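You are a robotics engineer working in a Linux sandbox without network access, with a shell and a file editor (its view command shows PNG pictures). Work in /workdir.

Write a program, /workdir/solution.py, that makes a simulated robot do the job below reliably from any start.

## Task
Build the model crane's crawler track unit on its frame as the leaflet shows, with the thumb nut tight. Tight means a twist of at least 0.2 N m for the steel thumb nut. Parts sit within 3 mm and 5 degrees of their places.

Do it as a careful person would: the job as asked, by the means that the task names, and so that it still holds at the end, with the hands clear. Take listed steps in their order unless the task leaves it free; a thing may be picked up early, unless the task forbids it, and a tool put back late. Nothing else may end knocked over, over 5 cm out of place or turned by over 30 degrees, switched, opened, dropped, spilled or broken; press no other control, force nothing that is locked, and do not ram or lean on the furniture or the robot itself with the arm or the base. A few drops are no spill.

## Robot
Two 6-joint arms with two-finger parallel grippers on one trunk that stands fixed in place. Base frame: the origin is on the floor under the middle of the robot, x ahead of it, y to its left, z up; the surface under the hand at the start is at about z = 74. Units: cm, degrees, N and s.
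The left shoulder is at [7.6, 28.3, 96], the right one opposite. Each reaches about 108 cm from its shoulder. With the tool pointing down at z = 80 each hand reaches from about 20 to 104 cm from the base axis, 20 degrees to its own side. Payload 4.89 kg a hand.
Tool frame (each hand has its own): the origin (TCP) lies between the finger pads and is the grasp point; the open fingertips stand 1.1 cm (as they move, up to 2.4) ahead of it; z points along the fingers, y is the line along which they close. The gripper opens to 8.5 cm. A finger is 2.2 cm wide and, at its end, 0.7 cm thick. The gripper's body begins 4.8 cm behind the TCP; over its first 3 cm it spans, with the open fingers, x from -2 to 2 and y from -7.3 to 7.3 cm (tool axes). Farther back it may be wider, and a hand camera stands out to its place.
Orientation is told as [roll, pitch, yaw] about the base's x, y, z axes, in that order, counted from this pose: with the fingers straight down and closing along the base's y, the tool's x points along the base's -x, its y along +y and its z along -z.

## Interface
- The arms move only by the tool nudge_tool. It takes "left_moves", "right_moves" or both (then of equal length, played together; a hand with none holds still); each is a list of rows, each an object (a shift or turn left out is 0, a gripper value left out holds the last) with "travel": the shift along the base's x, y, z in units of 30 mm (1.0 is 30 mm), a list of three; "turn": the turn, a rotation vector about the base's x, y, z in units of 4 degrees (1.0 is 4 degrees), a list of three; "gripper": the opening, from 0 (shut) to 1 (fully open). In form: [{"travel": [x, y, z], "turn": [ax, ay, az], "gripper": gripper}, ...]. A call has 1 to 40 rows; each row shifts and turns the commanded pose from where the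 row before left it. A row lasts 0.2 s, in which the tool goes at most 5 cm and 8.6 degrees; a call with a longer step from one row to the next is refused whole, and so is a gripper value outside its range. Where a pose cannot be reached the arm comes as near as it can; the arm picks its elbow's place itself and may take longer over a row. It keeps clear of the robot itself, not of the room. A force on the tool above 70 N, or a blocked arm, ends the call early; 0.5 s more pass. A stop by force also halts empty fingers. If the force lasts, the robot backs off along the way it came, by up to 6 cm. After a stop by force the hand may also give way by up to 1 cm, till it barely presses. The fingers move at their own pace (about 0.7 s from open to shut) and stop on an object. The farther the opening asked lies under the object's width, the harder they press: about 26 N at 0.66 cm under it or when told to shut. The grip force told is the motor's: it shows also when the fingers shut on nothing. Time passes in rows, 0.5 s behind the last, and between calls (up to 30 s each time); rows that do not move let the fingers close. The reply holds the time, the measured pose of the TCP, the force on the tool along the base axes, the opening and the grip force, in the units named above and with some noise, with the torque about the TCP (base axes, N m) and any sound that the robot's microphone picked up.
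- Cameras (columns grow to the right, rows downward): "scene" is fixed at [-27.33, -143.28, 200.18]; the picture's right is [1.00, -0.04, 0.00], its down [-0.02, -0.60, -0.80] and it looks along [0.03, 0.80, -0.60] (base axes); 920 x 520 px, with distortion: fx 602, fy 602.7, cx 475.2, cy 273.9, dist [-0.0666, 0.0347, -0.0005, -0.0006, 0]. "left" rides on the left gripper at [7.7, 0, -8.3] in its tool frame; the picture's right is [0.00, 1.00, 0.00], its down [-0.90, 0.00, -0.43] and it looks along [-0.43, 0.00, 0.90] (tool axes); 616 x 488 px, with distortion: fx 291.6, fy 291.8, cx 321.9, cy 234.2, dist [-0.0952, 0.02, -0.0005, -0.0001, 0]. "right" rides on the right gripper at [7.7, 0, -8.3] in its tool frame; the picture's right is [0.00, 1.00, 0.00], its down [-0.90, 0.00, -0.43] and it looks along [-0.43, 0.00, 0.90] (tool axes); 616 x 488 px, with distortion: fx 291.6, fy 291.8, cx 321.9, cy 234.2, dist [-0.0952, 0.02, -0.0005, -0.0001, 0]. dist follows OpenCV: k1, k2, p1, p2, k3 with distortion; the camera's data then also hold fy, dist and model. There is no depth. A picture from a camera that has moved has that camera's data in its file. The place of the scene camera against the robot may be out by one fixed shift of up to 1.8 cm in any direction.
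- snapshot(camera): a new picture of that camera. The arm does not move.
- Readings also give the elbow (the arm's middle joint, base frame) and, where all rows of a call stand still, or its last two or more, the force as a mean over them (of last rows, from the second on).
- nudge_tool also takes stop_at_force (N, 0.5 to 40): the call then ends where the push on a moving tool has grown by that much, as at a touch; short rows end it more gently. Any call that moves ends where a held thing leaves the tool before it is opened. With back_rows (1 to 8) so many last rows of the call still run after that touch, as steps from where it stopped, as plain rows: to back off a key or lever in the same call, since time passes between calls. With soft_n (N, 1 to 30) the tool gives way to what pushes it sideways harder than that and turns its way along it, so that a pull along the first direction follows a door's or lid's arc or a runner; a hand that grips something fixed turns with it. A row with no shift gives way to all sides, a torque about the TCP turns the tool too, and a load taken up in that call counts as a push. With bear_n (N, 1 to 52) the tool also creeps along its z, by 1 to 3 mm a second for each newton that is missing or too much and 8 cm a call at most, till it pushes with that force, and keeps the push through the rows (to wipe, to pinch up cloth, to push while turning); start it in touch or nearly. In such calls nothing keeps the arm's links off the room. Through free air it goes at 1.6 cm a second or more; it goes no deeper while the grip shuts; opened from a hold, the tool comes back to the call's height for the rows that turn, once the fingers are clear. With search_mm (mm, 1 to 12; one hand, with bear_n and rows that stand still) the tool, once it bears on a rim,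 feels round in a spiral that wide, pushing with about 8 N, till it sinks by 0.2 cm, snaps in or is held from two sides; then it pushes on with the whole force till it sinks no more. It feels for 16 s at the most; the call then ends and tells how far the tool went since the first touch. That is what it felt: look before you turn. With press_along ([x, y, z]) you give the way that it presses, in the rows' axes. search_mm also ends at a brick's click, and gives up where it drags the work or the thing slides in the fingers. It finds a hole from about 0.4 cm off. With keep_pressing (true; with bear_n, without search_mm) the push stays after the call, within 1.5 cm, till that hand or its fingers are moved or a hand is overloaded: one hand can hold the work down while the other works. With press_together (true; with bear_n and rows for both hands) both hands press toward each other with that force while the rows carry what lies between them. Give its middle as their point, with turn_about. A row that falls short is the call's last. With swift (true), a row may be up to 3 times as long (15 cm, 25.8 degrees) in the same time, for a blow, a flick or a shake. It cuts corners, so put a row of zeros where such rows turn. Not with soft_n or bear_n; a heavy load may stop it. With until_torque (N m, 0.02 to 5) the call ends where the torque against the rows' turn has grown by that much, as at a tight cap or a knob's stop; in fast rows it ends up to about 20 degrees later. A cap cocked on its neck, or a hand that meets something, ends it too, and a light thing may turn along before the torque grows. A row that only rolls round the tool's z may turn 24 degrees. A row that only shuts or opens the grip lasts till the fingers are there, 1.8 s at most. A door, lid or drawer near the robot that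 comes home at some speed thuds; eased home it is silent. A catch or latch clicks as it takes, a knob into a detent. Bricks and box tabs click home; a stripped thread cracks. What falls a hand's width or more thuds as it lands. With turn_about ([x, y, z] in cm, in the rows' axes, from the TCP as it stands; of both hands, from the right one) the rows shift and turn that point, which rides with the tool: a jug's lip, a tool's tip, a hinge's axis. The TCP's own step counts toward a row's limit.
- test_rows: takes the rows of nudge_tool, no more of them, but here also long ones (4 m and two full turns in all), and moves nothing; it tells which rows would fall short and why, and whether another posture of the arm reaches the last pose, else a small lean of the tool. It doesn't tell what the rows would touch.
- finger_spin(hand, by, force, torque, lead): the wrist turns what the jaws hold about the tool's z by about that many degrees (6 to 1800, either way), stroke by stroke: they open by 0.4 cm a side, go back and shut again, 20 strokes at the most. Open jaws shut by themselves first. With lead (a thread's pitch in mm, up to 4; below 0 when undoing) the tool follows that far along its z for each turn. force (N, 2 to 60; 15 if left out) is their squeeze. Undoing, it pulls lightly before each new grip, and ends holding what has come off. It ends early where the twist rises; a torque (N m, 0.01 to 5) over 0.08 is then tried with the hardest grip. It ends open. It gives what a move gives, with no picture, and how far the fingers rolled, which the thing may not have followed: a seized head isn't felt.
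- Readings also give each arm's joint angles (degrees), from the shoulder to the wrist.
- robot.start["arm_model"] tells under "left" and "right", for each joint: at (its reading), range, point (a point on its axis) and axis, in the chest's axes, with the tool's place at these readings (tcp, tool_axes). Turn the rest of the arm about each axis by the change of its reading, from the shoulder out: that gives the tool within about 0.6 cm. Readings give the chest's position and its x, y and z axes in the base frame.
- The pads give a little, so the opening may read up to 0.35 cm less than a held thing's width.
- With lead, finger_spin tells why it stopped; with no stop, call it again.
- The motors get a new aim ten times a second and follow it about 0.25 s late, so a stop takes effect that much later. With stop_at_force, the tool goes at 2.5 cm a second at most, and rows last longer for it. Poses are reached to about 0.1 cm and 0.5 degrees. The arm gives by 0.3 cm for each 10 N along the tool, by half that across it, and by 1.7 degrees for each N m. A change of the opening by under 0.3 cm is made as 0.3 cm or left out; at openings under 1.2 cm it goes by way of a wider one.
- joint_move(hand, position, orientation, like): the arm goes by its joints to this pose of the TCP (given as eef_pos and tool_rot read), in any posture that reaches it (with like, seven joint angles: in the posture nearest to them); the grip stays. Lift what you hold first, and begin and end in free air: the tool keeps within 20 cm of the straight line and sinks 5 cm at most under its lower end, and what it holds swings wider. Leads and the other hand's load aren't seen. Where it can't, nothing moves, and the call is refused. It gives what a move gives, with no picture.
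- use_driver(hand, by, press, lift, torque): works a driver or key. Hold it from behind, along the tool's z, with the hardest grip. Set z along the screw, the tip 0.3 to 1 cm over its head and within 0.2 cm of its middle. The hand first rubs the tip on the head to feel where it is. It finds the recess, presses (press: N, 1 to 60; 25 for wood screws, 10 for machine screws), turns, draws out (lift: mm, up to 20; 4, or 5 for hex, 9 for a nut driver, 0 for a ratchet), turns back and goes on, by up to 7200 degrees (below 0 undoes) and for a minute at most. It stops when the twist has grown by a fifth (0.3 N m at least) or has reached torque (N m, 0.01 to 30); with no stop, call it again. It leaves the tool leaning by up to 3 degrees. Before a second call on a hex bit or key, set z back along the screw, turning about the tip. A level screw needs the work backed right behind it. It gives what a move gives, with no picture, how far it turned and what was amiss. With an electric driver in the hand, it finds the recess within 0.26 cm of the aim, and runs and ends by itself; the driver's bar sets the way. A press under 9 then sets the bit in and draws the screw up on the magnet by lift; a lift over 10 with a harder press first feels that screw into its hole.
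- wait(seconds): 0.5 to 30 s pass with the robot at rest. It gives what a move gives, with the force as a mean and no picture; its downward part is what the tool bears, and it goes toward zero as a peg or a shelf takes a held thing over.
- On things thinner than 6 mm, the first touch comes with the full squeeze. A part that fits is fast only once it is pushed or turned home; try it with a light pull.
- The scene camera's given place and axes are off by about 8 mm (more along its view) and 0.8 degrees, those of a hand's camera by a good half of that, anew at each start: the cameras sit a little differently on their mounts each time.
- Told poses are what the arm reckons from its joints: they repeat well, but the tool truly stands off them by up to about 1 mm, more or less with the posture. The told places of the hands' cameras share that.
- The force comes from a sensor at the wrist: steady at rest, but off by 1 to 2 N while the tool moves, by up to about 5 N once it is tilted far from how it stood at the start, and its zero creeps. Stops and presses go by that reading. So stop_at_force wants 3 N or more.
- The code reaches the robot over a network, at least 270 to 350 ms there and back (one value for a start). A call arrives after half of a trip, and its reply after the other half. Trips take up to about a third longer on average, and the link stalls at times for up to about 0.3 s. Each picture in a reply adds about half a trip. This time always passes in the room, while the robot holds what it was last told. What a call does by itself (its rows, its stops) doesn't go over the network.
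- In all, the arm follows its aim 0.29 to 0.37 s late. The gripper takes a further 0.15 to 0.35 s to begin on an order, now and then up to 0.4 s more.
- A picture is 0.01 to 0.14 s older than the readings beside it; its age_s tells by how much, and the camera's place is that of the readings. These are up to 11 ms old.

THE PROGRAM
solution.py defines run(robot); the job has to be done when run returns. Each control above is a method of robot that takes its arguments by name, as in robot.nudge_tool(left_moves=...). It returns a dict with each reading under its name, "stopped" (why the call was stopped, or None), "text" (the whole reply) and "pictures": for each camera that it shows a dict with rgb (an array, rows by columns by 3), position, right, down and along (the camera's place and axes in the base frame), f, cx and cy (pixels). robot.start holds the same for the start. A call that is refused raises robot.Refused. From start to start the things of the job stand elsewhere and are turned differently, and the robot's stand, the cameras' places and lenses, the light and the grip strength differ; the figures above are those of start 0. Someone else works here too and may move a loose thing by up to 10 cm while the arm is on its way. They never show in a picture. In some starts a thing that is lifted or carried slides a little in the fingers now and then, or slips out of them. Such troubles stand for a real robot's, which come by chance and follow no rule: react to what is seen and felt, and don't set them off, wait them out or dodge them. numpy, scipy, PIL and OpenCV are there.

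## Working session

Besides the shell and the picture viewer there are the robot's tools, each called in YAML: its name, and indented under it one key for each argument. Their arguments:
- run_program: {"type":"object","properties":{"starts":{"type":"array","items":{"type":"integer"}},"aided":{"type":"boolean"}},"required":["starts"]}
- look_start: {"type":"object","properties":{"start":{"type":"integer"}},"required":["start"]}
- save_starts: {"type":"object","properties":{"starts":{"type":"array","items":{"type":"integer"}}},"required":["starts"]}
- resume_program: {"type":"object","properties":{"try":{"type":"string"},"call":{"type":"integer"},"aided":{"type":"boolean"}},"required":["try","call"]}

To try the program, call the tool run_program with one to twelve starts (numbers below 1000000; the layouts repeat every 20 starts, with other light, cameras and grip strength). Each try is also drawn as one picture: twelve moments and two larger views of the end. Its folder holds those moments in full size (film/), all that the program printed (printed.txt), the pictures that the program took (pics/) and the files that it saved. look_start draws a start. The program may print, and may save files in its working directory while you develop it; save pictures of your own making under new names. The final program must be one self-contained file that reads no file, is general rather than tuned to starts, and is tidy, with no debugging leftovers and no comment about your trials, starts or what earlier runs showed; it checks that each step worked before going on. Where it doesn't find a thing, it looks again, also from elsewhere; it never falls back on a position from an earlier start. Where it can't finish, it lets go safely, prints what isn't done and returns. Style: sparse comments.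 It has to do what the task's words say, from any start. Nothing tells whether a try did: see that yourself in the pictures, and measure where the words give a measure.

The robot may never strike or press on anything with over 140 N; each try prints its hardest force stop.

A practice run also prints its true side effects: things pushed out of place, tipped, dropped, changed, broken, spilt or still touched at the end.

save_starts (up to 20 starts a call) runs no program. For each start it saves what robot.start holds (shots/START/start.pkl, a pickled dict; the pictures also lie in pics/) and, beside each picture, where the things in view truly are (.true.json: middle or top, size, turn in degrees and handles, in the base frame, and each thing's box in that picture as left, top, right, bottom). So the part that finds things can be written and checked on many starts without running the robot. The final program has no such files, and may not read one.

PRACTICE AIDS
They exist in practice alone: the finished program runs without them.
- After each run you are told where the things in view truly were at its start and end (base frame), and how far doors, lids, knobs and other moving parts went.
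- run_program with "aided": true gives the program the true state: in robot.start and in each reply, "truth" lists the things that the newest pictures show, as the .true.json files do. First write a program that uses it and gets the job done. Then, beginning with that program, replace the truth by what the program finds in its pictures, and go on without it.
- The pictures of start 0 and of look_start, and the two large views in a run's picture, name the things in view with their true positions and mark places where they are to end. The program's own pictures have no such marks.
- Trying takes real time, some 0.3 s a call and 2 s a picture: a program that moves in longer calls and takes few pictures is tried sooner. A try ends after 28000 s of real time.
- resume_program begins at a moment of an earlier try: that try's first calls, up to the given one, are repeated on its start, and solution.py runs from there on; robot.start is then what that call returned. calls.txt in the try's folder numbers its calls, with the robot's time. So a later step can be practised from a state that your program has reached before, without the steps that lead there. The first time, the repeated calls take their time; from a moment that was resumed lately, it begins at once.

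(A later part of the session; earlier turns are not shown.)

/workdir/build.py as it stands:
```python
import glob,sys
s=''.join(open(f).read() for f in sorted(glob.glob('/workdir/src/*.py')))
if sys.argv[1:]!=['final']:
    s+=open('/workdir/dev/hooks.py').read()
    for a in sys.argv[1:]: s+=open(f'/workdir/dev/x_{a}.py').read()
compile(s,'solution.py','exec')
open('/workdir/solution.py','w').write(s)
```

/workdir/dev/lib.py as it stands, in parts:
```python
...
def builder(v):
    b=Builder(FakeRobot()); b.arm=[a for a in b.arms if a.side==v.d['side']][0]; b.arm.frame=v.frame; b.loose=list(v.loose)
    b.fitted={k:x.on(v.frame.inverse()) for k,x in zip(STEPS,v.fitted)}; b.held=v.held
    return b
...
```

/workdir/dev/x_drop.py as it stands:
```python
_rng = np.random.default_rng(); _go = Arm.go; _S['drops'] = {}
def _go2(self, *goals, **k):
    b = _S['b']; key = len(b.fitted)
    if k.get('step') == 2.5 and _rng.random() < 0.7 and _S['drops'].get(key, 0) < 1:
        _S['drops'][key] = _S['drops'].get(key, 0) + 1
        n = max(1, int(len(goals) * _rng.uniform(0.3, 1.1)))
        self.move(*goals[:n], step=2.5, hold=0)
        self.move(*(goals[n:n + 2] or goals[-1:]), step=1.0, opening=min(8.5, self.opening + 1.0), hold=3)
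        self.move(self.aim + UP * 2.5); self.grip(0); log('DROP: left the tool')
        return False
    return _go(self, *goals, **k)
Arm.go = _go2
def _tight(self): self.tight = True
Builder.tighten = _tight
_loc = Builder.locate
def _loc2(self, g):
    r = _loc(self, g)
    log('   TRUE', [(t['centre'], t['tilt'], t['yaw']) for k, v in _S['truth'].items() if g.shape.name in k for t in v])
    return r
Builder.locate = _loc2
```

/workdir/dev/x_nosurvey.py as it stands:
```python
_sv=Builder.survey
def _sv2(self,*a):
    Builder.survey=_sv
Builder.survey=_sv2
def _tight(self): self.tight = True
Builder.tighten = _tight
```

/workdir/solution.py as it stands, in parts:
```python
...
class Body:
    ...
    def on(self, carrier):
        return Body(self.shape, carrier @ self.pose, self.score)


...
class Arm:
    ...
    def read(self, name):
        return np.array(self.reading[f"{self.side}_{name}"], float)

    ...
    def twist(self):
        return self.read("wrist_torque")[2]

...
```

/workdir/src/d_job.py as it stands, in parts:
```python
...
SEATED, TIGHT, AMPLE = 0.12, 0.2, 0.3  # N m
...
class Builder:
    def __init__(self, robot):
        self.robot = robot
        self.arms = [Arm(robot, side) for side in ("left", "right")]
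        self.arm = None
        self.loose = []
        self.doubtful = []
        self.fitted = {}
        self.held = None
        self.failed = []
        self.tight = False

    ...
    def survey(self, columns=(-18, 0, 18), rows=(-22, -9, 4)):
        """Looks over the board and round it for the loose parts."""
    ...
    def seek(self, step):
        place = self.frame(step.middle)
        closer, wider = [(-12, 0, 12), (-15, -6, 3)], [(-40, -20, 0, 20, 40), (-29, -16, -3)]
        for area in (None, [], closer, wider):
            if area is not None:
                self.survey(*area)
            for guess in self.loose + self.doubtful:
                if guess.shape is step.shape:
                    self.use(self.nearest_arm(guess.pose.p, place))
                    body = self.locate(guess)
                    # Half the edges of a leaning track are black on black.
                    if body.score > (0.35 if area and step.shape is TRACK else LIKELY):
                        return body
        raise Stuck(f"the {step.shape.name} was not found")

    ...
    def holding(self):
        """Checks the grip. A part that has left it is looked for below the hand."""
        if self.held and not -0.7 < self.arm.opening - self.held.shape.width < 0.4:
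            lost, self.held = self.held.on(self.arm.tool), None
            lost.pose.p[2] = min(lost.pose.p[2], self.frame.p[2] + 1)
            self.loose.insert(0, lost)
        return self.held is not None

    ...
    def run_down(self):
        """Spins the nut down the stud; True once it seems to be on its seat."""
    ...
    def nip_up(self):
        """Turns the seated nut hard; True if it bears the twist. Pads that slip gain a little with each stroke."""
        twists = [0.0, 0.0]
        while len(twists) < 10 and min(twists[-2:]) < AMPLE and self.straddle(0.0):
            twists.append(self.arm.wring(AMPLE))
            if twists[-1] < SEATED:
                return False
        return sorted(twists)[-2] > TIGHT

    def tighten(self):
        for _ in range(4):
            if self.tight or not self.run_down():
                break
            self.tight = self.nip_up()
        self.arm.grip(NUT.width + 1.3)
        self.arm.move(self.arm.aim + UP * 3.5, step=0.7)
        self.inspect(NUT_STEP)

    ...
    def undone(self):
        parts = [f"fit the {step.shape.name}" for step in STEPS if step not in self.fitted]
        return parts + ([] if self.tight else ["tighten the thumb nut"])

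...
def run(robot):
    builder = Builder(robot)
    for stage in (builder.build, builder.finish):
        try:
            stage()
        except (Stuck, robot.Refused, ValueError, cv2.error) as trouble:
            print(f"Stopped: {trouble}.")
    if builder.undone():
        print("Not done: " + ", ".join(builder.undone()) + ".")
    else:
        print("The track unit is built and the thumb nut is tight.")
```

run_program:
  starts: [100,101,102,103,104,105,106,107,108,109]

```text
start 100: the program ran to its end; ended at 735 s after 260 calls; force stops 0; side effects: none; picture: runs/030_start100/film.png
truly, at the start (base frame, cm): drive sprocket middle [48.6, -2.1, 76.2], turned -91.0 degrees; idler wheel middle [66.9, 17.3, 76.2], turned -41.0 degrees; road wheel middle [51.1, 18.6, 76.2], turned -17.0 degrees; road wheel middle [47.5, 12.2, 75.7], turned 127.0 degrees; crawler track middle [66.6, 2.6, 76.2], turned -84.0 degrees; guard plate middle [62.0, -20.3, 76.4], turned 0.0 degrees; steel thumb nut middle [50.9, -16.1, 76.0], turned 119.0 degrees; teal club t-shirt middle [70.1, 38.1, 77.8], its own corners (two of the hem, then the upper outer ends) [[61.9, 39.4, 74.2], [71.1, 40.8, 74.1], [72.0, 28.1, 74.1], [64.5, 45.7, 74.1]], the middle of its top edge [79.1, 32.2, 74.1], 16% lying open; track frame middle [57.5, -3.5, 77.5], turned -90.0 degrees; track kit board middle [61.0, -3.5, 75.0], turned -90.0 degrees; track leaflet middle [85.1, -3.3, 87.3], turned -90.0 degrees; teal club t-shirt middle [70.4, -50.7, 77.5], its own corners (two of the hem, then the upper outer ends) [[73.0, -55.0, 74.1], [69.3, -51.0, 74.1], [72.9, -39.7, 74.1], [73.8, -47.7, 74.1]], the middle of its top edge [72.3, -48.3, 80.6], 16% lying open
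truly, at the end (base frame, cm): drive sprocket middle [57.5, 2.8, 76.8], turned -91.0 degrees; idler wheel middle [57.4, -9.8, 76.8], turned -65.0 degrees; road wheel middle [57.0, -5.6, 76.8], turned -90.0 degrees; road wheel middle [57.0, -1.4, 76.8], turned -170.0 degrees; crawler track middle [57.4, -3.6, 76.8], turned -91.0 degrees; guard plate middle [58.0, -3.5, 78.2], turned -91.0 degrees; steel thumb nut middle [58.6, -3.5, 79.3], turned 101.0 degrees; folded club t-shirt middle [39.0, -71.3, 77.1], turned -89.0 degrees; folded club t-shirt middle [39.8, -70.8, 75.0], turned -91.0 degrees; teal club t-shirt middle [70.1, 38.1, 77.8], its own corners (two of the hem, then the upper outer ends) [[61.9, 39.4, 74.2], [71.1, 40.8, 74.1], [72.0, 28.1, 74.1], [64.5, 45.7, 74.1]], the middle of its top edge [79.1, 32.2, 74.1], 16% lying open; teal club t-shirt middle [70.4, -50.7, 77.5], its own corners (two of the hem, then the upper outer ends) [[73.0, -55.0, 74.1], [69.3, -51.0, 74.1], [72.9, -39.7, 74.1], [73.8, -47.7, 74.1]], the middle of its top edge [72.3, -48.3, 80.6], 16% lying open
The track unit is built and the thumb nut is tight.

start 101: the program ran to its end; ended at 851 s after 336 calls; force stops 0; side effects: none; picture: runs/030_start101/film.png
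truly, at the start (base frame, cm): drive sprocket middle [52.6, 9.7, 75.8], turned 111.0 degrees; idler wheel middle [71.0, 25.3, 76.2], turned 16.0 degrees; road wheel middle [61.4, 32.3, 76.2], turned 78.0 degrees; road wheel middle [52.4, 31.7, 75.6], turned -19.0 degrees; crawler track middle [73.0, 6.5, 76.2], turned -90.0 degrees; guard plate middle [67.0, -10.3, 76.4], turned 0.0 degrees; steel thumb nut middle [55.0, -0.8, 76.0], turned 29.0 degrees; teal club t-shirt middle [75.1, 48.1, 77.8], its own corners (two of the hem, then the upper outer ends) [[66.9, 49.4, 74.2], [76.1, 50.8, 74.1], [77.0, 38.1, 74.1], [69.5, 55.7, 74.1]], the middle of its top edge [84.1, 42.2, 74.1], 16% lying open; track frame middle [62.5, 6.5, 77.5], turned -90.0 degrees; track kit board middle [66.0, 6.5, 75.0], turned -90.0 degrees
truly, at the end (base frame, cm): drive sprocket middle [62.6, 12.8, 76.8], turned 89.0 degrees; idler wheel middle [62.5, 0.2, 76.8], turned -6.0 degrees; road wheel middle [62.0, 4.3, 76.8], turned -10.0 degrees; road wheel middle [62.0, 8.5, 76.8], turned 40.0 degrees; crawler track middle [62.5, 6.4, 76.8], turned -91.0 degrees; guard plate middle [63.0, 6.5, 78.2], turned -90.0 degrees; steel thumb nut middle [63.6, 6.4, 79.3], turned 17.0 degrees; folded club t-shirt middle [44.0, -61.3, 77.1], turned -89.0 degrees; folded club t-shirt middle [44.8, -60.8, 75.0], turned -91.0 degrees; teal club t-shirt middle [75.1, 48.1, 77.8], its own corners (two of the hem, then the upper outer ends) [[66.9, 49.4, 74.2], [76.1, 50.8, 74.1], [77.0, 38.1, 74.1], [69.5, 55.7, 74.1]], the middle of its top edge [84.1, 42.2, 74.1], 16% lying open; teal club t-shirt middle [75.4, -40.7, 77.5], its own corners (two of the hem, then the upper outer ends) [[78.0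, -45.0, 74.1], [74.3, -41.0, 74.1], [77.9, -29.7, 74.1], [78.8, -37.7, 74.1]], the middle of its top edge [77.3, -38.3, 80.6], 16% lying open
The track unit is built and the thumb nut is tight.

start 102: the program ran to its end; ended at 870 s after 313 calls; force stops 0; side effects: none; picture: runs/030_start102/film.png
truly, at the start (base frame, cm): drive sprocket middle [52.2, 36.0, 76.2], turned 68.0 degrees; idler wheel middle [74.5, -1.4, 75.8], turned 103.0 degrees; road wheel middle [46.6, 18.3, 75.6], turned 91.0 degrees; road wheel middle [47.3, 7.5, 75.6], turned -15.0 degrees; crawler track middle [68.0, 11.5, 76.2], turned -90.0 degrees; guard plate middle [62.0, -5.3, 76.4], turned 0.0 degrees; steel thumb nut middle [55.0, -11.7, 76.0], turned -90.0 degrees; teal club t-shirt middle [70.1, 53.1, 77.8], its own corners (two of the hem, then the upper outer ends) [[61.9, 54.4, 74.2], [71.1, 55.8, 74.1], [72.0, 43.1, 74.1], [64.5, 60.7, 74.1]], the middle of its top edge [79.1, 47.2, 74.1], 16% lying open; track frame middle [57.5, 11.5, 77.5], turned -90.0 degrees; track kit board middle [61.0, 11.5, 75.0], turned -90.0 degrees; track leaflet middle [87.4, 11.4, 87.3], turned -90.0 degrees; teal club t-shirt middle [70.4, -35.7, 77.5], its own corners (two of the hem, then the upper outer ends) [[73.0, -40.0, 74.1], [69.3, -36.0, 74.1], [72.9, -24.7, 74.1], [73.8, -32.7, 74.1]], the middle of its top edge [72.3, -33.3, 80.6], 16% lying open
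truly, at the end (base frame, cm): drive sprocket middle [57.5, 17.8, 76.8], turned -1.0 degrees; idler wheel middle [57.5, 5.2, 76.8], turned 87.0 degrees; road wheel middle [57.0, 9.4, 76.8], turned -160.0 degrees; road wheel middle [57.0, 13.6, 76.8], turned -80.0 degrees; crawler track middle [57.5, 11.4, 76.8], turned -90.0 degrees; guard plate middle [58.0, 11.5, 78.2], turned -91.0 degrees; steel thumb nut middle [58.6, 11.5, 79.3], turned -95.0 degrees; folded club t-shirt middle [39.0, -56.3, 77.1], turned -89.0 degrees; folded club t-shirt middle [39.8, -55.8, 75.0], turned -91.0 degrees; teal club t-shirt middle [70.1, 53.1, 77.8], its own corners (two of the hem, then the upper outer ends) [[61.9, 54.4, 74.2], [71.1, 55.8, 74.1], [72.0, 43.1, 74.1], [64.5, 60.7, 74.1]], the middle of its top edge [79.1, 47.2, 74.1], 16% lying open; teal club t-shirt middle [70.4, -35.7, 77.5], its own corners (two of the hem, then the upper outer ends) [[73.0, -40.0, 74.1], [69.3, -36.0, 74.1], [72.9, -24.7, 74.1], [73.8, -32.7, 74.1]], the middle of its top edge [72.3, -33.3, 80.6], 16% lying open
The track unit is built and the thumb nut is tight.

start 103: the program ran to its end; ended at 981 s after 380 calls; force stops 0; side effects: none; picture: runs/030_start103/film.png
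truly, at the start (base frame, cm): drive sprocket middle [62.2, -13.2, 75.7], turned 84.0 degrees; idler wheel middle [86.0, 12.5, 76.2], turned -5.0 degrees; road wheel middle [62.6, 21.1, 75.7], turned 69.0 degrees; road wheel middle [66.4, -4.8, 76.2], turned -179.0 degrees; crawler track middle [83.0, -3.5, 76.2], turned -90.0 degrees; guard plate middle [77.0, -20.3, 76.4], turned 0.0 degrees; steel thumb nut middle [64.4, -24.2, 76.0], turned -89.0 degrees; teal club t-shirt middle [85.4, -50.7, 77.5], its own corners (two of the hem, then the upper outer ends) [[88.0, -55.0, 74.1], [84.3, -51.0, 74.1], [87.9, -39.7, 74.1], [88.8, -47.7, 74.1]], the middle of its top edge [87.3, -48.3, 80.6], 16% lying open; track frame middle [72.5, -3.5, 77.5], turned -90.0 degrees; track kit board middle [76.0, -3.5, 75.0], turned -90.0 degrees; folded club t-shirt middle [54.0, -71.3, 77.1], turned -89.0 degrees
truly, at the end (base frame, cm): drive sprocket middle [72.5, 2.8, 76.8], turned -1.0 degrees; idler wheel middle [72.4, -9.8, 76.8], turned -29.0 degrees; road wheel middle [72.0, -5.6, 76.8], turned 90.0 degrees; road wheel middle [72.0, -1.4, 76.8], turned -81.0 degrees; crawler track middle [72.4, -3.5, 76.8], turned -90.0 degrees; guard plate middle [73.0, -3.6, 78.2], turned -91.0 degrees; steel thumb nut middle [73.6, -3.5, 79.3], turned -99.0 degrees; folded club t-shirt middle [54.0, -71.3, 77.1], turned -89.0 degrees; folded club t-shirt middle [54.8, -70.8, 75.0], turned -91.0 degrees
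The track unit is built and the thumb nut is tight.

start 104: the program ran to its end; ended at 780 s after 273 calls; force stops 0; side effects: none; picture: runs/030_start104/film.png
truly, at the start (base frame, cm): drive sprocket middle [47.1, 10.4, 75.7], turned 87.0 degrees; idler wheel middle [66.5, 10.3, 76.2], turned -50.0 degrees; road wheel middle [46.4, -9.8, 75.6], turned -89.0 degrees; road wheel middle [54.6, 21.9, 76.2], turned 59.0 degrees; crawler track middle [68.0, -3.5, 76.2], turned -90.0 degrees; guard plate middle [62.0, -20.3, 76.4], turned 0.0 degrees; steel thumb nut middle [52.6, -24.6, 76.0], turned 69.0 degrees; teal club t-shirt middle [70.1, 38.1, 77.8], its own corners (two of the hem, then the upper outer ends) [[61.9, 39.4, 74.2], [71.1, 40.8, 74.1], [72.0, 28.1, 74.1], [64.5, 45.7, 74.1]], the middle of its top edge [79.1, 32.2, 74.1], 16% lying open; track frame middle [57.5, -3.5, 77.5], turned -90.0 degrees; track kit board middle [61.0, -3.5, 75.0], turned -90.0 degrees; track leaflet middle [86.0, -5.9, 87.3], turned -88.0 degrees; teal club t-shirt middle [70.4, -50.7, 77.5], its own corners (two of the hem, then the upper outer ends) [[73.0, -55.0, 74.1], [69.3, -51.0, 74.1], [72.9, -39.7, 74.1], [73.8, -47.7, 74.1]], the middle of its top edge [72.3, -48.3, 80.6], 16% lying open
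truly, at the end (base frame, cm): drive sprocket middle [57.5, 2.9, 76.8], turned -1.0 degrees; idler wheel middle [57.5, -9.8, 76.8], turned -66.0 degrees; road wheel middle [57.0, -5.5, 76.8], turned -51.0 degrees; road wheel middle [57.1, -1.3, 76.8], turned -1.0 degrees; crawler track middle [57.6, -3.4, 76.8], turned -91.0 degrees; guard plate middle [58.0, -3.4, 78.2], turned -91.0 degrees; steel thumb nut middle [58.6, -3.5, 79.3], turned 57.0 degrees; folded club t-shirt middle [39.0, -71.3, 77.1], turned -89.0 degrees; folded club t-shirt middle [39.8, -70.8, 75.0], turned -91.0 degrees; teal club t-shirt middle [70.4, -50.7, 77.5], its own corners (two of the hem, then the upper outer ends) [[73.0, -55.0, 74.1], [69.3, -51.0, 74.1], [72.9, -39.7, 74.1], [73.8, -47.7, 74.1]], the middle of its top edge [72.3, -48.3, 80.6], 16% lying open; teal club t-shirt middle [70.1, 38.1, 77.8], its own corners (two of the hem, then the upper outer ends) [[61.9, 39.4, 74.2], [71.1, 40.8, 74.1], [72.0, 28.1, 74.1], [64.5, 45.7, 74.1]], the middle of its top edge [79.1, 32.2, 74.1], 16% lying open
The track unit is built and the thumb nut is tight.

start 105: the program ran to its end; ended at 743 s after 286 calls; force stops 0; side effects: none; picture: runs/030_start105/film.png
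truly, at the start (base frame, cm): drive sprocket middle [47.6, 16.9, 75.8], turned -176.0 degrees; idler wheel middle [63.2, 21.9, 76.2], turned 46.0 degrees; road wheel middle [64.1, 29.3, 76.2], turned -109.0 degrees; road wheel middle [54.6, 19.2, 76.2], turned 54.0 degrees; crawler track middle [68.0, 6.5, 76.2], turned -90.0 degrees; guard plate middle [62.0, -10.3, 76.4], turned 0.0 degrees; steel thumb nut middle [48.8, 0.3, 76.0], turned -58.0 degrees; track leaflet middle [87.7, -3.8, 87.3], turned -92.0 degrees; teal club t-shirt middle [70.4, -40.7, 77.5], its own corners (two of the hem, then the upper outer ends) [[73.0, -45.0, 74.1], [69.3, -41.0, 74.1], [72.9, -29.7, 74.1], [73.8, -37.7, 74.1]], the middle of its top edge [72.3, -38.3, 80.6], 16% lying open; teal club t-shirt middle [70.1, 48.1, 77.8], its own corners (two of the hem, then the upper outer ends) [[61.9, 49.4, 74.2], [71.1, 50.8, 74.1], [72.0, 38.1, 74.1], [64.5, 55.7, 74.1]], the middle of its top edge [79.1, 42.2, 74.1], 16% lying open; track kit board middle [61.0, 6.5, 75.0], turned -90.0 degrees; track frame middle [57.5, 6.5, 77.5], turned -90.0 degrees
truly, at the end (base frame, cm): drive sprocket middle [57.5, 12.9, 76.8], turned 89.0 degrees; idler wheel middle [57.4, 0.3, 76.8], turned 29.0 degrees; road wheel middle [57.0, 8.7, 76.8], turned 180.0 degrees; road wheel middle [57.0, 4.5, 76.8], turned -20.0 degrees; crawler track middle [57.5, 6.6, 76.8], turned -90.0 degrees; guard plate middle [58.0, 6.5, 78.2], turned -91.0 degrees; steel thumb nut middle [58.6, 6.6, 79.3], turned -72.0 degrees; folded club t-shirt middle [39.0, -61.3, 77.1], turned -89.0 degrees; folded club t-shirt middle [39.8, -60.8, 75.0], turned -91.0 degrees; teal club t-shirt middle [70.1, 48.1,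 77.8], its own corners (two of the hem, then the upper outer ends) [[61.9, 49.4, 74.2], [71.1, 50.8, 74.1], [72.0, 38.1, 74.1], [64.5, 55.7, 74.1]], the middle of its top edge [79.1, 42.2, 74.1], 16% lying open; teal club t-shirt middle [70.4, -40.7, 77.5], its own corners (two of the hem, then the upper outer ends) [[73.0, -45.0, 74.1], [69.3, -41.0, 74.1], [72.9, -29.7, 74.1], [73.8, -37.7, 74.1]], the middle of its top edge [72.3, -38.3, 80.6], 16% lying open
The track unit is built and the thumb nut is tight.

start 106: the program ran to its end; ended at 917 s after 350 calls; force stops 0; side effects: none; picture: runs/030_start106/film.png
truly, at the start (base frame, cm): drive sprocket middle [52.4, 25.2, 75.8], turned -12.0 degrees; idler wheel middle [70.5, 15.0, 76.2], turned -16.0 degrees; road wheel middle [69.6, 25.7, 76.2], turned -78.0 degrees; road wheel middle [54.7, 11.5, 76.2], turned -169.0 degrees; crawler track middle [73.0, 1.5, 76.2], turned -90.0 degrees; guard plate middle [67.0, -15.3, 76.4], turned 0.0 degrees; steel thumb nut middle [54.7, 2.1, 76.0], turned 52.0 degrees; track frame middle [62.5, 1.5, 77.5], turned -90.0 degrees; track kit board middle [66.0, 1.5, 75.0], turned -90.0 degrees; teal club t-shirt middle [75.1, 43.1, 77.8], its own corners (two of the hem, then the upper outer ends) [[66.9, 44.4, 74.2], [76.1, 45.8, 74.1], [77.0, 33.1, 74.1], [69.5, 50.7, 74.1]], the middle of its top edge [84.1, 37.2, 74.1], 16% lying open; teal club t-shirt middle [75.4, -45.7, 77.5], its own corners (two of the hem, then the upper outer ends) [[78.0, -50.0, 74.1], [74.3, -46.0, 74.1], [77.9, -34.7, 74.1], [78.8, -42.7, 74.1]], the middle of its top edge [77.3, -43.3, 80.6], 16% lying open
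truly, at the end (base frame, cm): drive sprocket middle [62.5, 7.9, 76.8], turned -90.0 degrees; idler wheel middle [62.5, -4.7, 76.8], turned -30.0 degrees; road wheel middle [62.0, 3.7, 76.8], turned -136.0 degrees; road wheel middle [62.0, -0.5, 76.8], turned 120.0 degrees; crawler track middle [62.5, 1.5, 76.8], turned -90.0 degrees; guard plate middle [63.0, 1.6, 78.2], turned -90.0 degrees; steel thumb nut middle [63.6, 1.6, 79.3], turned 29.0 degrees; folded club t-shirt middle [44.0, -66.3, 77.1], turned -89.0 degrees; folded club t-shirt middle [44.8, -65.8, 75.0], turned -91.0 degrees; teal club t-shirt middle [75.1, 43.1, 77.8], its own corners (two of the hem, then the upper outer ends) [[66.9, 44.4, 74.2], [76.1, 45.8, 74.1], [77.0, 33.1, 74.1], [69.5, 50.7, 74.1]], the middle of its top edge [84.1, 37.2, 74.1], 16% lying open; teal club t-shirt middle [75.4, -45.7, 77.5], its own corners (two of the hem, then the upper outer ends) [[78.0, -50.0, 74.1], [74.3, -46.0, 74.1], [77.9, -34.7, 74.1], [78.8, -42.7, 74.1]], the middle of its top edge [77.3, -43.3, 80.6], 16% lying open
The track unit is built and the thumb nut is tight.

start 107: the program ran to its end; ended at 723 s after 244 calls; force stops 0; side effects: none; picture: runs/030_start107/film.png
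truly, at the start (base frame, cm): drive sprocket middle [60.6, -18.2, 76.2], turned 178.0 degrees; idler wheel middle [72.0, 12.0, 76.2], turned -90.0 degrees; road wheel middle [59.5, 13.9, 76.2], turned -46.0 degrees; road wheel middle [76.2, 18.6, 76.2], turned 77.0 degrees; crawler track middle [78.0, -3.5, 76.2], turned -90.0 degrees; guard plate middle [72.0, -20.3, 76.4], turned 0.0 degrees; steel thumb nut middle [60.8, -9.3, 76.0], turned -47.0 degrees; teal club t-shirt middle [80.4, -50.6, 77.5], its own corners (two of the hem, then the upper outer ends) [[83.1, -54.9, 74.1], [79.3, -51.0, 74.1], [82.9, -39.6, 74.1], [83.8, -47.7, 74.1]], the middle of its top edge [82.3, -48.3, 80.6], 16% lying open; track frame middle [67.5, -3.5, 77.5], turned -90.0 degrees; track kit board middle [71.0, -3.5, 75.0], turned -90.0 degrees
truly, at the end (base frame, cm): drive sprocket middle [67.5, 2.8, 76.8], turned -90.0 degrees; idler wheel middle [67.4, -9.8, 76.8], turned -111.0 degrees; road wheel middle [66.9, -5.6, 76.8], turned -11.0 degrees; road wheel middle [67.0, -1.4, 76.8], turned 24.0 degrees; crawler track middle [67.4, -3.5, 76.8], turned -90.0 degrees; guard plate middle [68.0, -3.5, 78.2], turned -91.0 degrees; steel thumb nut middle [68.6, -3.5, 79.3], turned -73.0 degrees; folded club t-shirt middle [49.0, -71.3, 77.1], turned -89.0 degrees; folded club t-shirt middle [49.9, -70.8, 75.0], turned -91.0 degrees
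The track unit is built and the thumb nut is tight.

start 108: the program ran to its end; ended at 699 s after 248 calls; force stops 0; side effects: none; picture: runs/030_start108/film.png
truly, at the start (base frame, cm): drive sprocket middle [52.5, -9.9, 75.8], turned -64.0 degrees; idler wheel middle [62.7, 4.9, 76.2], turned 138.0 degrees; road wheel middle [74.2, 15.0, 76.2], turned 109.0 degrees; road wheel middle [61.8, 14.0, 76.2], turned 81.0 degrees; crawler track middle [75.9, -5.5, 76.2], turned -80.0 degrees; guard plate middle [67.0, -25.3, 76.4], turned 0.0 degrees; steel thumb nut middle [56.2, 0.6, 76.0], turned -58.0 degrees; teal club t-shirt middle [75.1, 33.1, 77.8], its own corners (two of the hem, then the upper outer ends) [[66.9, 34.4, 74.2], [76.1, 35.8, 74.1], [77.0, 23.1, 74.1], [69.5, 40.7, 74.1]], the middle of its top edge [84.1, 27.2, 74.1], 16% lying open; track frame middle [62.5, -8.5, 77.5], turned -90.0 degrees; track kit board middle [66.0, -8.5, 75.0], turned -90.0 degrees; track leaflet middle [92.1, -10.6, 87.3], turned -91.0 degrees
truly, at the end (base frame, cm): drive sprocket middle [62.6, -2.1, 76.8], turned -1.0 degrees; idler wheel middle [62.5, -14.7, 76.8], turned 130.0 degrees; road wheel middle [62.0, -6.4, 76.8], turned 49.0 degrees; road wheel middle [62.0, -10.6, 76.8], turned 10.0 degrees; crawler track middle [62.6, -8.4, 76.8], turned -91.0 degrees; guard plate middle [63.0, -8.4, 78.2], turned -90.0 degrees; steel thumb nut middle [63.6, -8.5, 79.3], turned -98.0 degrees; folded club t-shirt middle [44.0, -76.3, 77.1], turned -89.0 degrees; folded club t-shirt middle [44.8, -75.8, 75.0], turned -91.0 degrees; teal club t-shirt middle [75.1, 33.1, 77.8], its own corners (two of the hem, then the upper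 outer ends) [[66.9, 34.4, 74.2], [76.1, 35.8, 74.1], [77.0, 23.1, 74.1], [69.5, 40.7, 74.1]], the middle of its top edge [84.1, 27.2, 74.1], 16% lying open; teal club t-shirt middle [75.4, -55.7, 77.5], its own corners (two of the hem, then the upper outer ends) [[78.0, -60.0, 74.1], [74.3, -56.0, 74.1], [77.9, -44.7, 74.1], [78.8, -52.7, 74.1]], the middle of its top edge [77.3, -53.3, 80.6], 16% lying open
The track unit is built and the thumb nut is tight.

start 109: the program ran to its end; ended at 761 s after 263 calls; force stops 0; side effects: none; picture: runs/030_start109/film.png
truly, at the start (base frame, cm): drive sprocket middle [61.0, 20.2, 76.2], turned -95.0 degrees; idler wheel middle [69.8, -1.0, 76.2], turned 32.0 degrees; road wheel middle [55.8, 3.9, 76.2], turned -147.0 degrees; road wheel middle [61.6, 31.5, 76.2], turned 13.0 degrees; crawler track middle [74.0, 21.0, 76.2], turned -89.0 degrees; guard plate middle [67.0, -10.3, 76.4], turned 0.0 degrees; steel thumb nut middle [52.1, -3.4, 75.3], turned 90.0 degrees; teal club t-shirt middle [75.1, 48.1, 77.8], its own corners (two of the hem, then the upper outer ends) [[66.9, 49.4, 74.2], [76.1, 50.8, 74.1], [77.0, 38.1, 74.1], [69.5, 55.7, 74.1]], the middle of its top edge [84.1, 42.2, 74.1], 16% lying open; teal club t-shirt middle [75.4, -40.7, 77.5], its own corners (two of the hem, then the upper outer ends) [[78.0, -45.0, 74.1], [74.3, -41.0, 74.1], [77.9, -29.7, 74.1], [78.8, -37.7, 74.1]], the middle of its top edge [77.3, -38.3, 80.6], 16% lying open; track frame middle [62.5, 6.5, 77.5], turned -90.0 degrees; track leaflet middle [92.1, -1.7, 87.3], turned -90.0 degrees; track kit board middle [66.0, 6.5, 75.0], turned -90.0 degrees
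truly, at the end (base frame, cm): drive sprocket middle [62.5, 12.9, 76.8], turned -90.0 degrees; idler wheel middle [62.4, 0.3, 76.8], turned 38.0 degrees; road wheel middle [62.0, 4.5, 76.8], turned 149.0 degrees; road wheel middle [62.0, 8.6, 76.8], turned -61.0 degrees; crawler track middle [62.4, 6.6, 76.8], turned -90.0 degrees; guard plate middle [63.0, 6.6, 78.2], turned -91.0 degrees; steel thumb nut middle [63.6, 6.6, 79.3], turned -116.0 degrees; folded club t-shirt middle [44.0, -61.3, 77.1], turned -89.0 degrees; folded club t-shirt middle [44.8, -60.8, 75.0], turned -91.0 degrees; teal club t-shirt middle [75.1, 48.1, 77.8], its own corners (two of the hem, then the upper outer ends) [[66.9, 49.4, 74.2], [76.1, 50.8, 74.1], [77.0, 38.1, 74.1], [69.5, 55.7, 74.1]], the middle of its top edge [84.1, 42.2, 74.1], 16% lying open; teal club t-shirt middle [75.4, -40.7, 77.5], its own corners (two of the hem, then the upper outer ends) [[78.0, -45.0, 74.1], [74.3, -41.0, 74.1], [77.9, -29.7, 74.1], [78.8, -37.7, 74.1]], the middle of its top edge [77.3, -38.3, 80.6], 16% lying open
The track unit is built and the thumb nut is tight.
```

View /workdir/runs/030_start103/film.png

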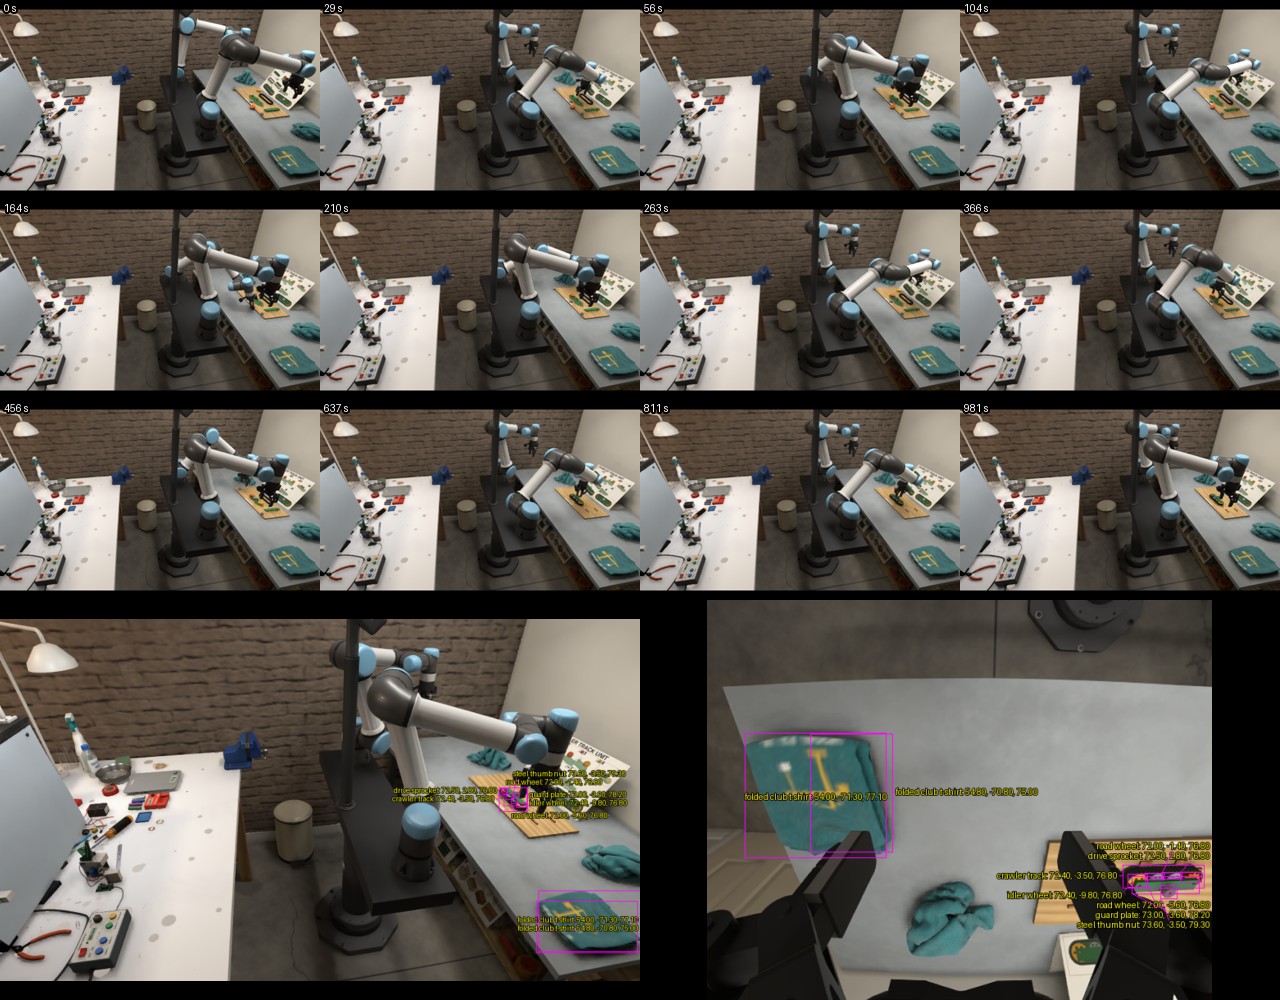

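```bash
cd /workdir; ls runs/030_start103/pics | wc -l; for r in 100 101 102 103 104 105 106 107 108 109; do python3 - $r <<'E'
import sys,re
s=''.join(l.split()[-1][0] for l in open(f'/workdir/runs/030_start{sys.argv[1]}/calls.txt') if l.strip())
a,b=s.split('f',1)
print(sys.argv[1],len(a),len(b),'survey-like stretches:',[len(m)//2 for m in re.findall(r'(?:n{1,2}s){8,}',a)])
E
done
```

```text
208
100 225 34 survey-like stretches: [29]
101 230 105 survey-like stretches: [28]
102 274 38 survey-like stretches: [39]
103 272 107 survey-like stretches: [29, 19]
104 234 38 survey-like stretches: [29]
105 208 77 survey-like stretches: [29]
106 306 43 survey-like stretches: [29, 19, 19]
107 212 31 survey-like stretches: [28]
108 209 38 survey-like stretches: [28]
109 228 34 survey-like stretches: [29]
```

```bash
cd /workdir && python3 - <<'E'
p='src/d_job.py'; s=open(p).read()
def rep(a,b,n=1):
    global s
    assert s.count(a)==n,(a,s.count(a)); s=s.replace(a,b)
rep("self.tight = False","self.twist = 0.0",2)
rep('"""Turns the seated nut hard; True if it bears the twist. Pads that slip gain a little with each stroke."""',
    '"""Turns the seated nut hard and returns the twist that it bore twice. Slipping pads gain with each stroke."""')
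rep('''            if twists[-1] < SEATED:
                return False
        return sorted(twists)[-2] > TIGHT
''','''            if twists[-1] < SEATED:
                return 0.0
        return sorted(twists)[-2]
''')
rep('''            if self.tight or not self.run_down():
                break
            self.tight = self.nip_up()
''','''            if self.twist > TIGHT or not self.run_down():
                break
            self.twist = self.nip_up()
''')
rep("[] if self.tight else","[] if self.twist > TIGHT else")
rep('''print("The track unit is built and the thumb nut is tight.")''','''print(f"The track unit is built and the thumb nut is tight ({builder.twist:.2f} N m).")''')
rep('''            lost, self.held = self.held.on(self.arm.tool), None
''','''            lost, self.held = self.held.on(self.arm.tool), None
            print(f"The {lost.shape.name} is not in the fingers.")
''')
rep('''            if area is not None:
                self.survey(*area)
''','''            if area is not None:
                print(f"Looking again for the {step.shape.name}.")
                self.survey(*area)
''')
open(p,'w').write(s)
E
sed -i 's/self.tight = True/self.twist = 9.0/' dev/x_drop.py dev/x_nosurvey.py
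python3 build.py final; grep -n "\.tight\b" solution.py; awk 'length>120{print FILENAME": "FNR": "length}' solution.py; rm -rf /tmp/src_031; cp -r src /tmp/src_031; cp solution.py /tmp/final_031.py
```

```text
(no output)
```

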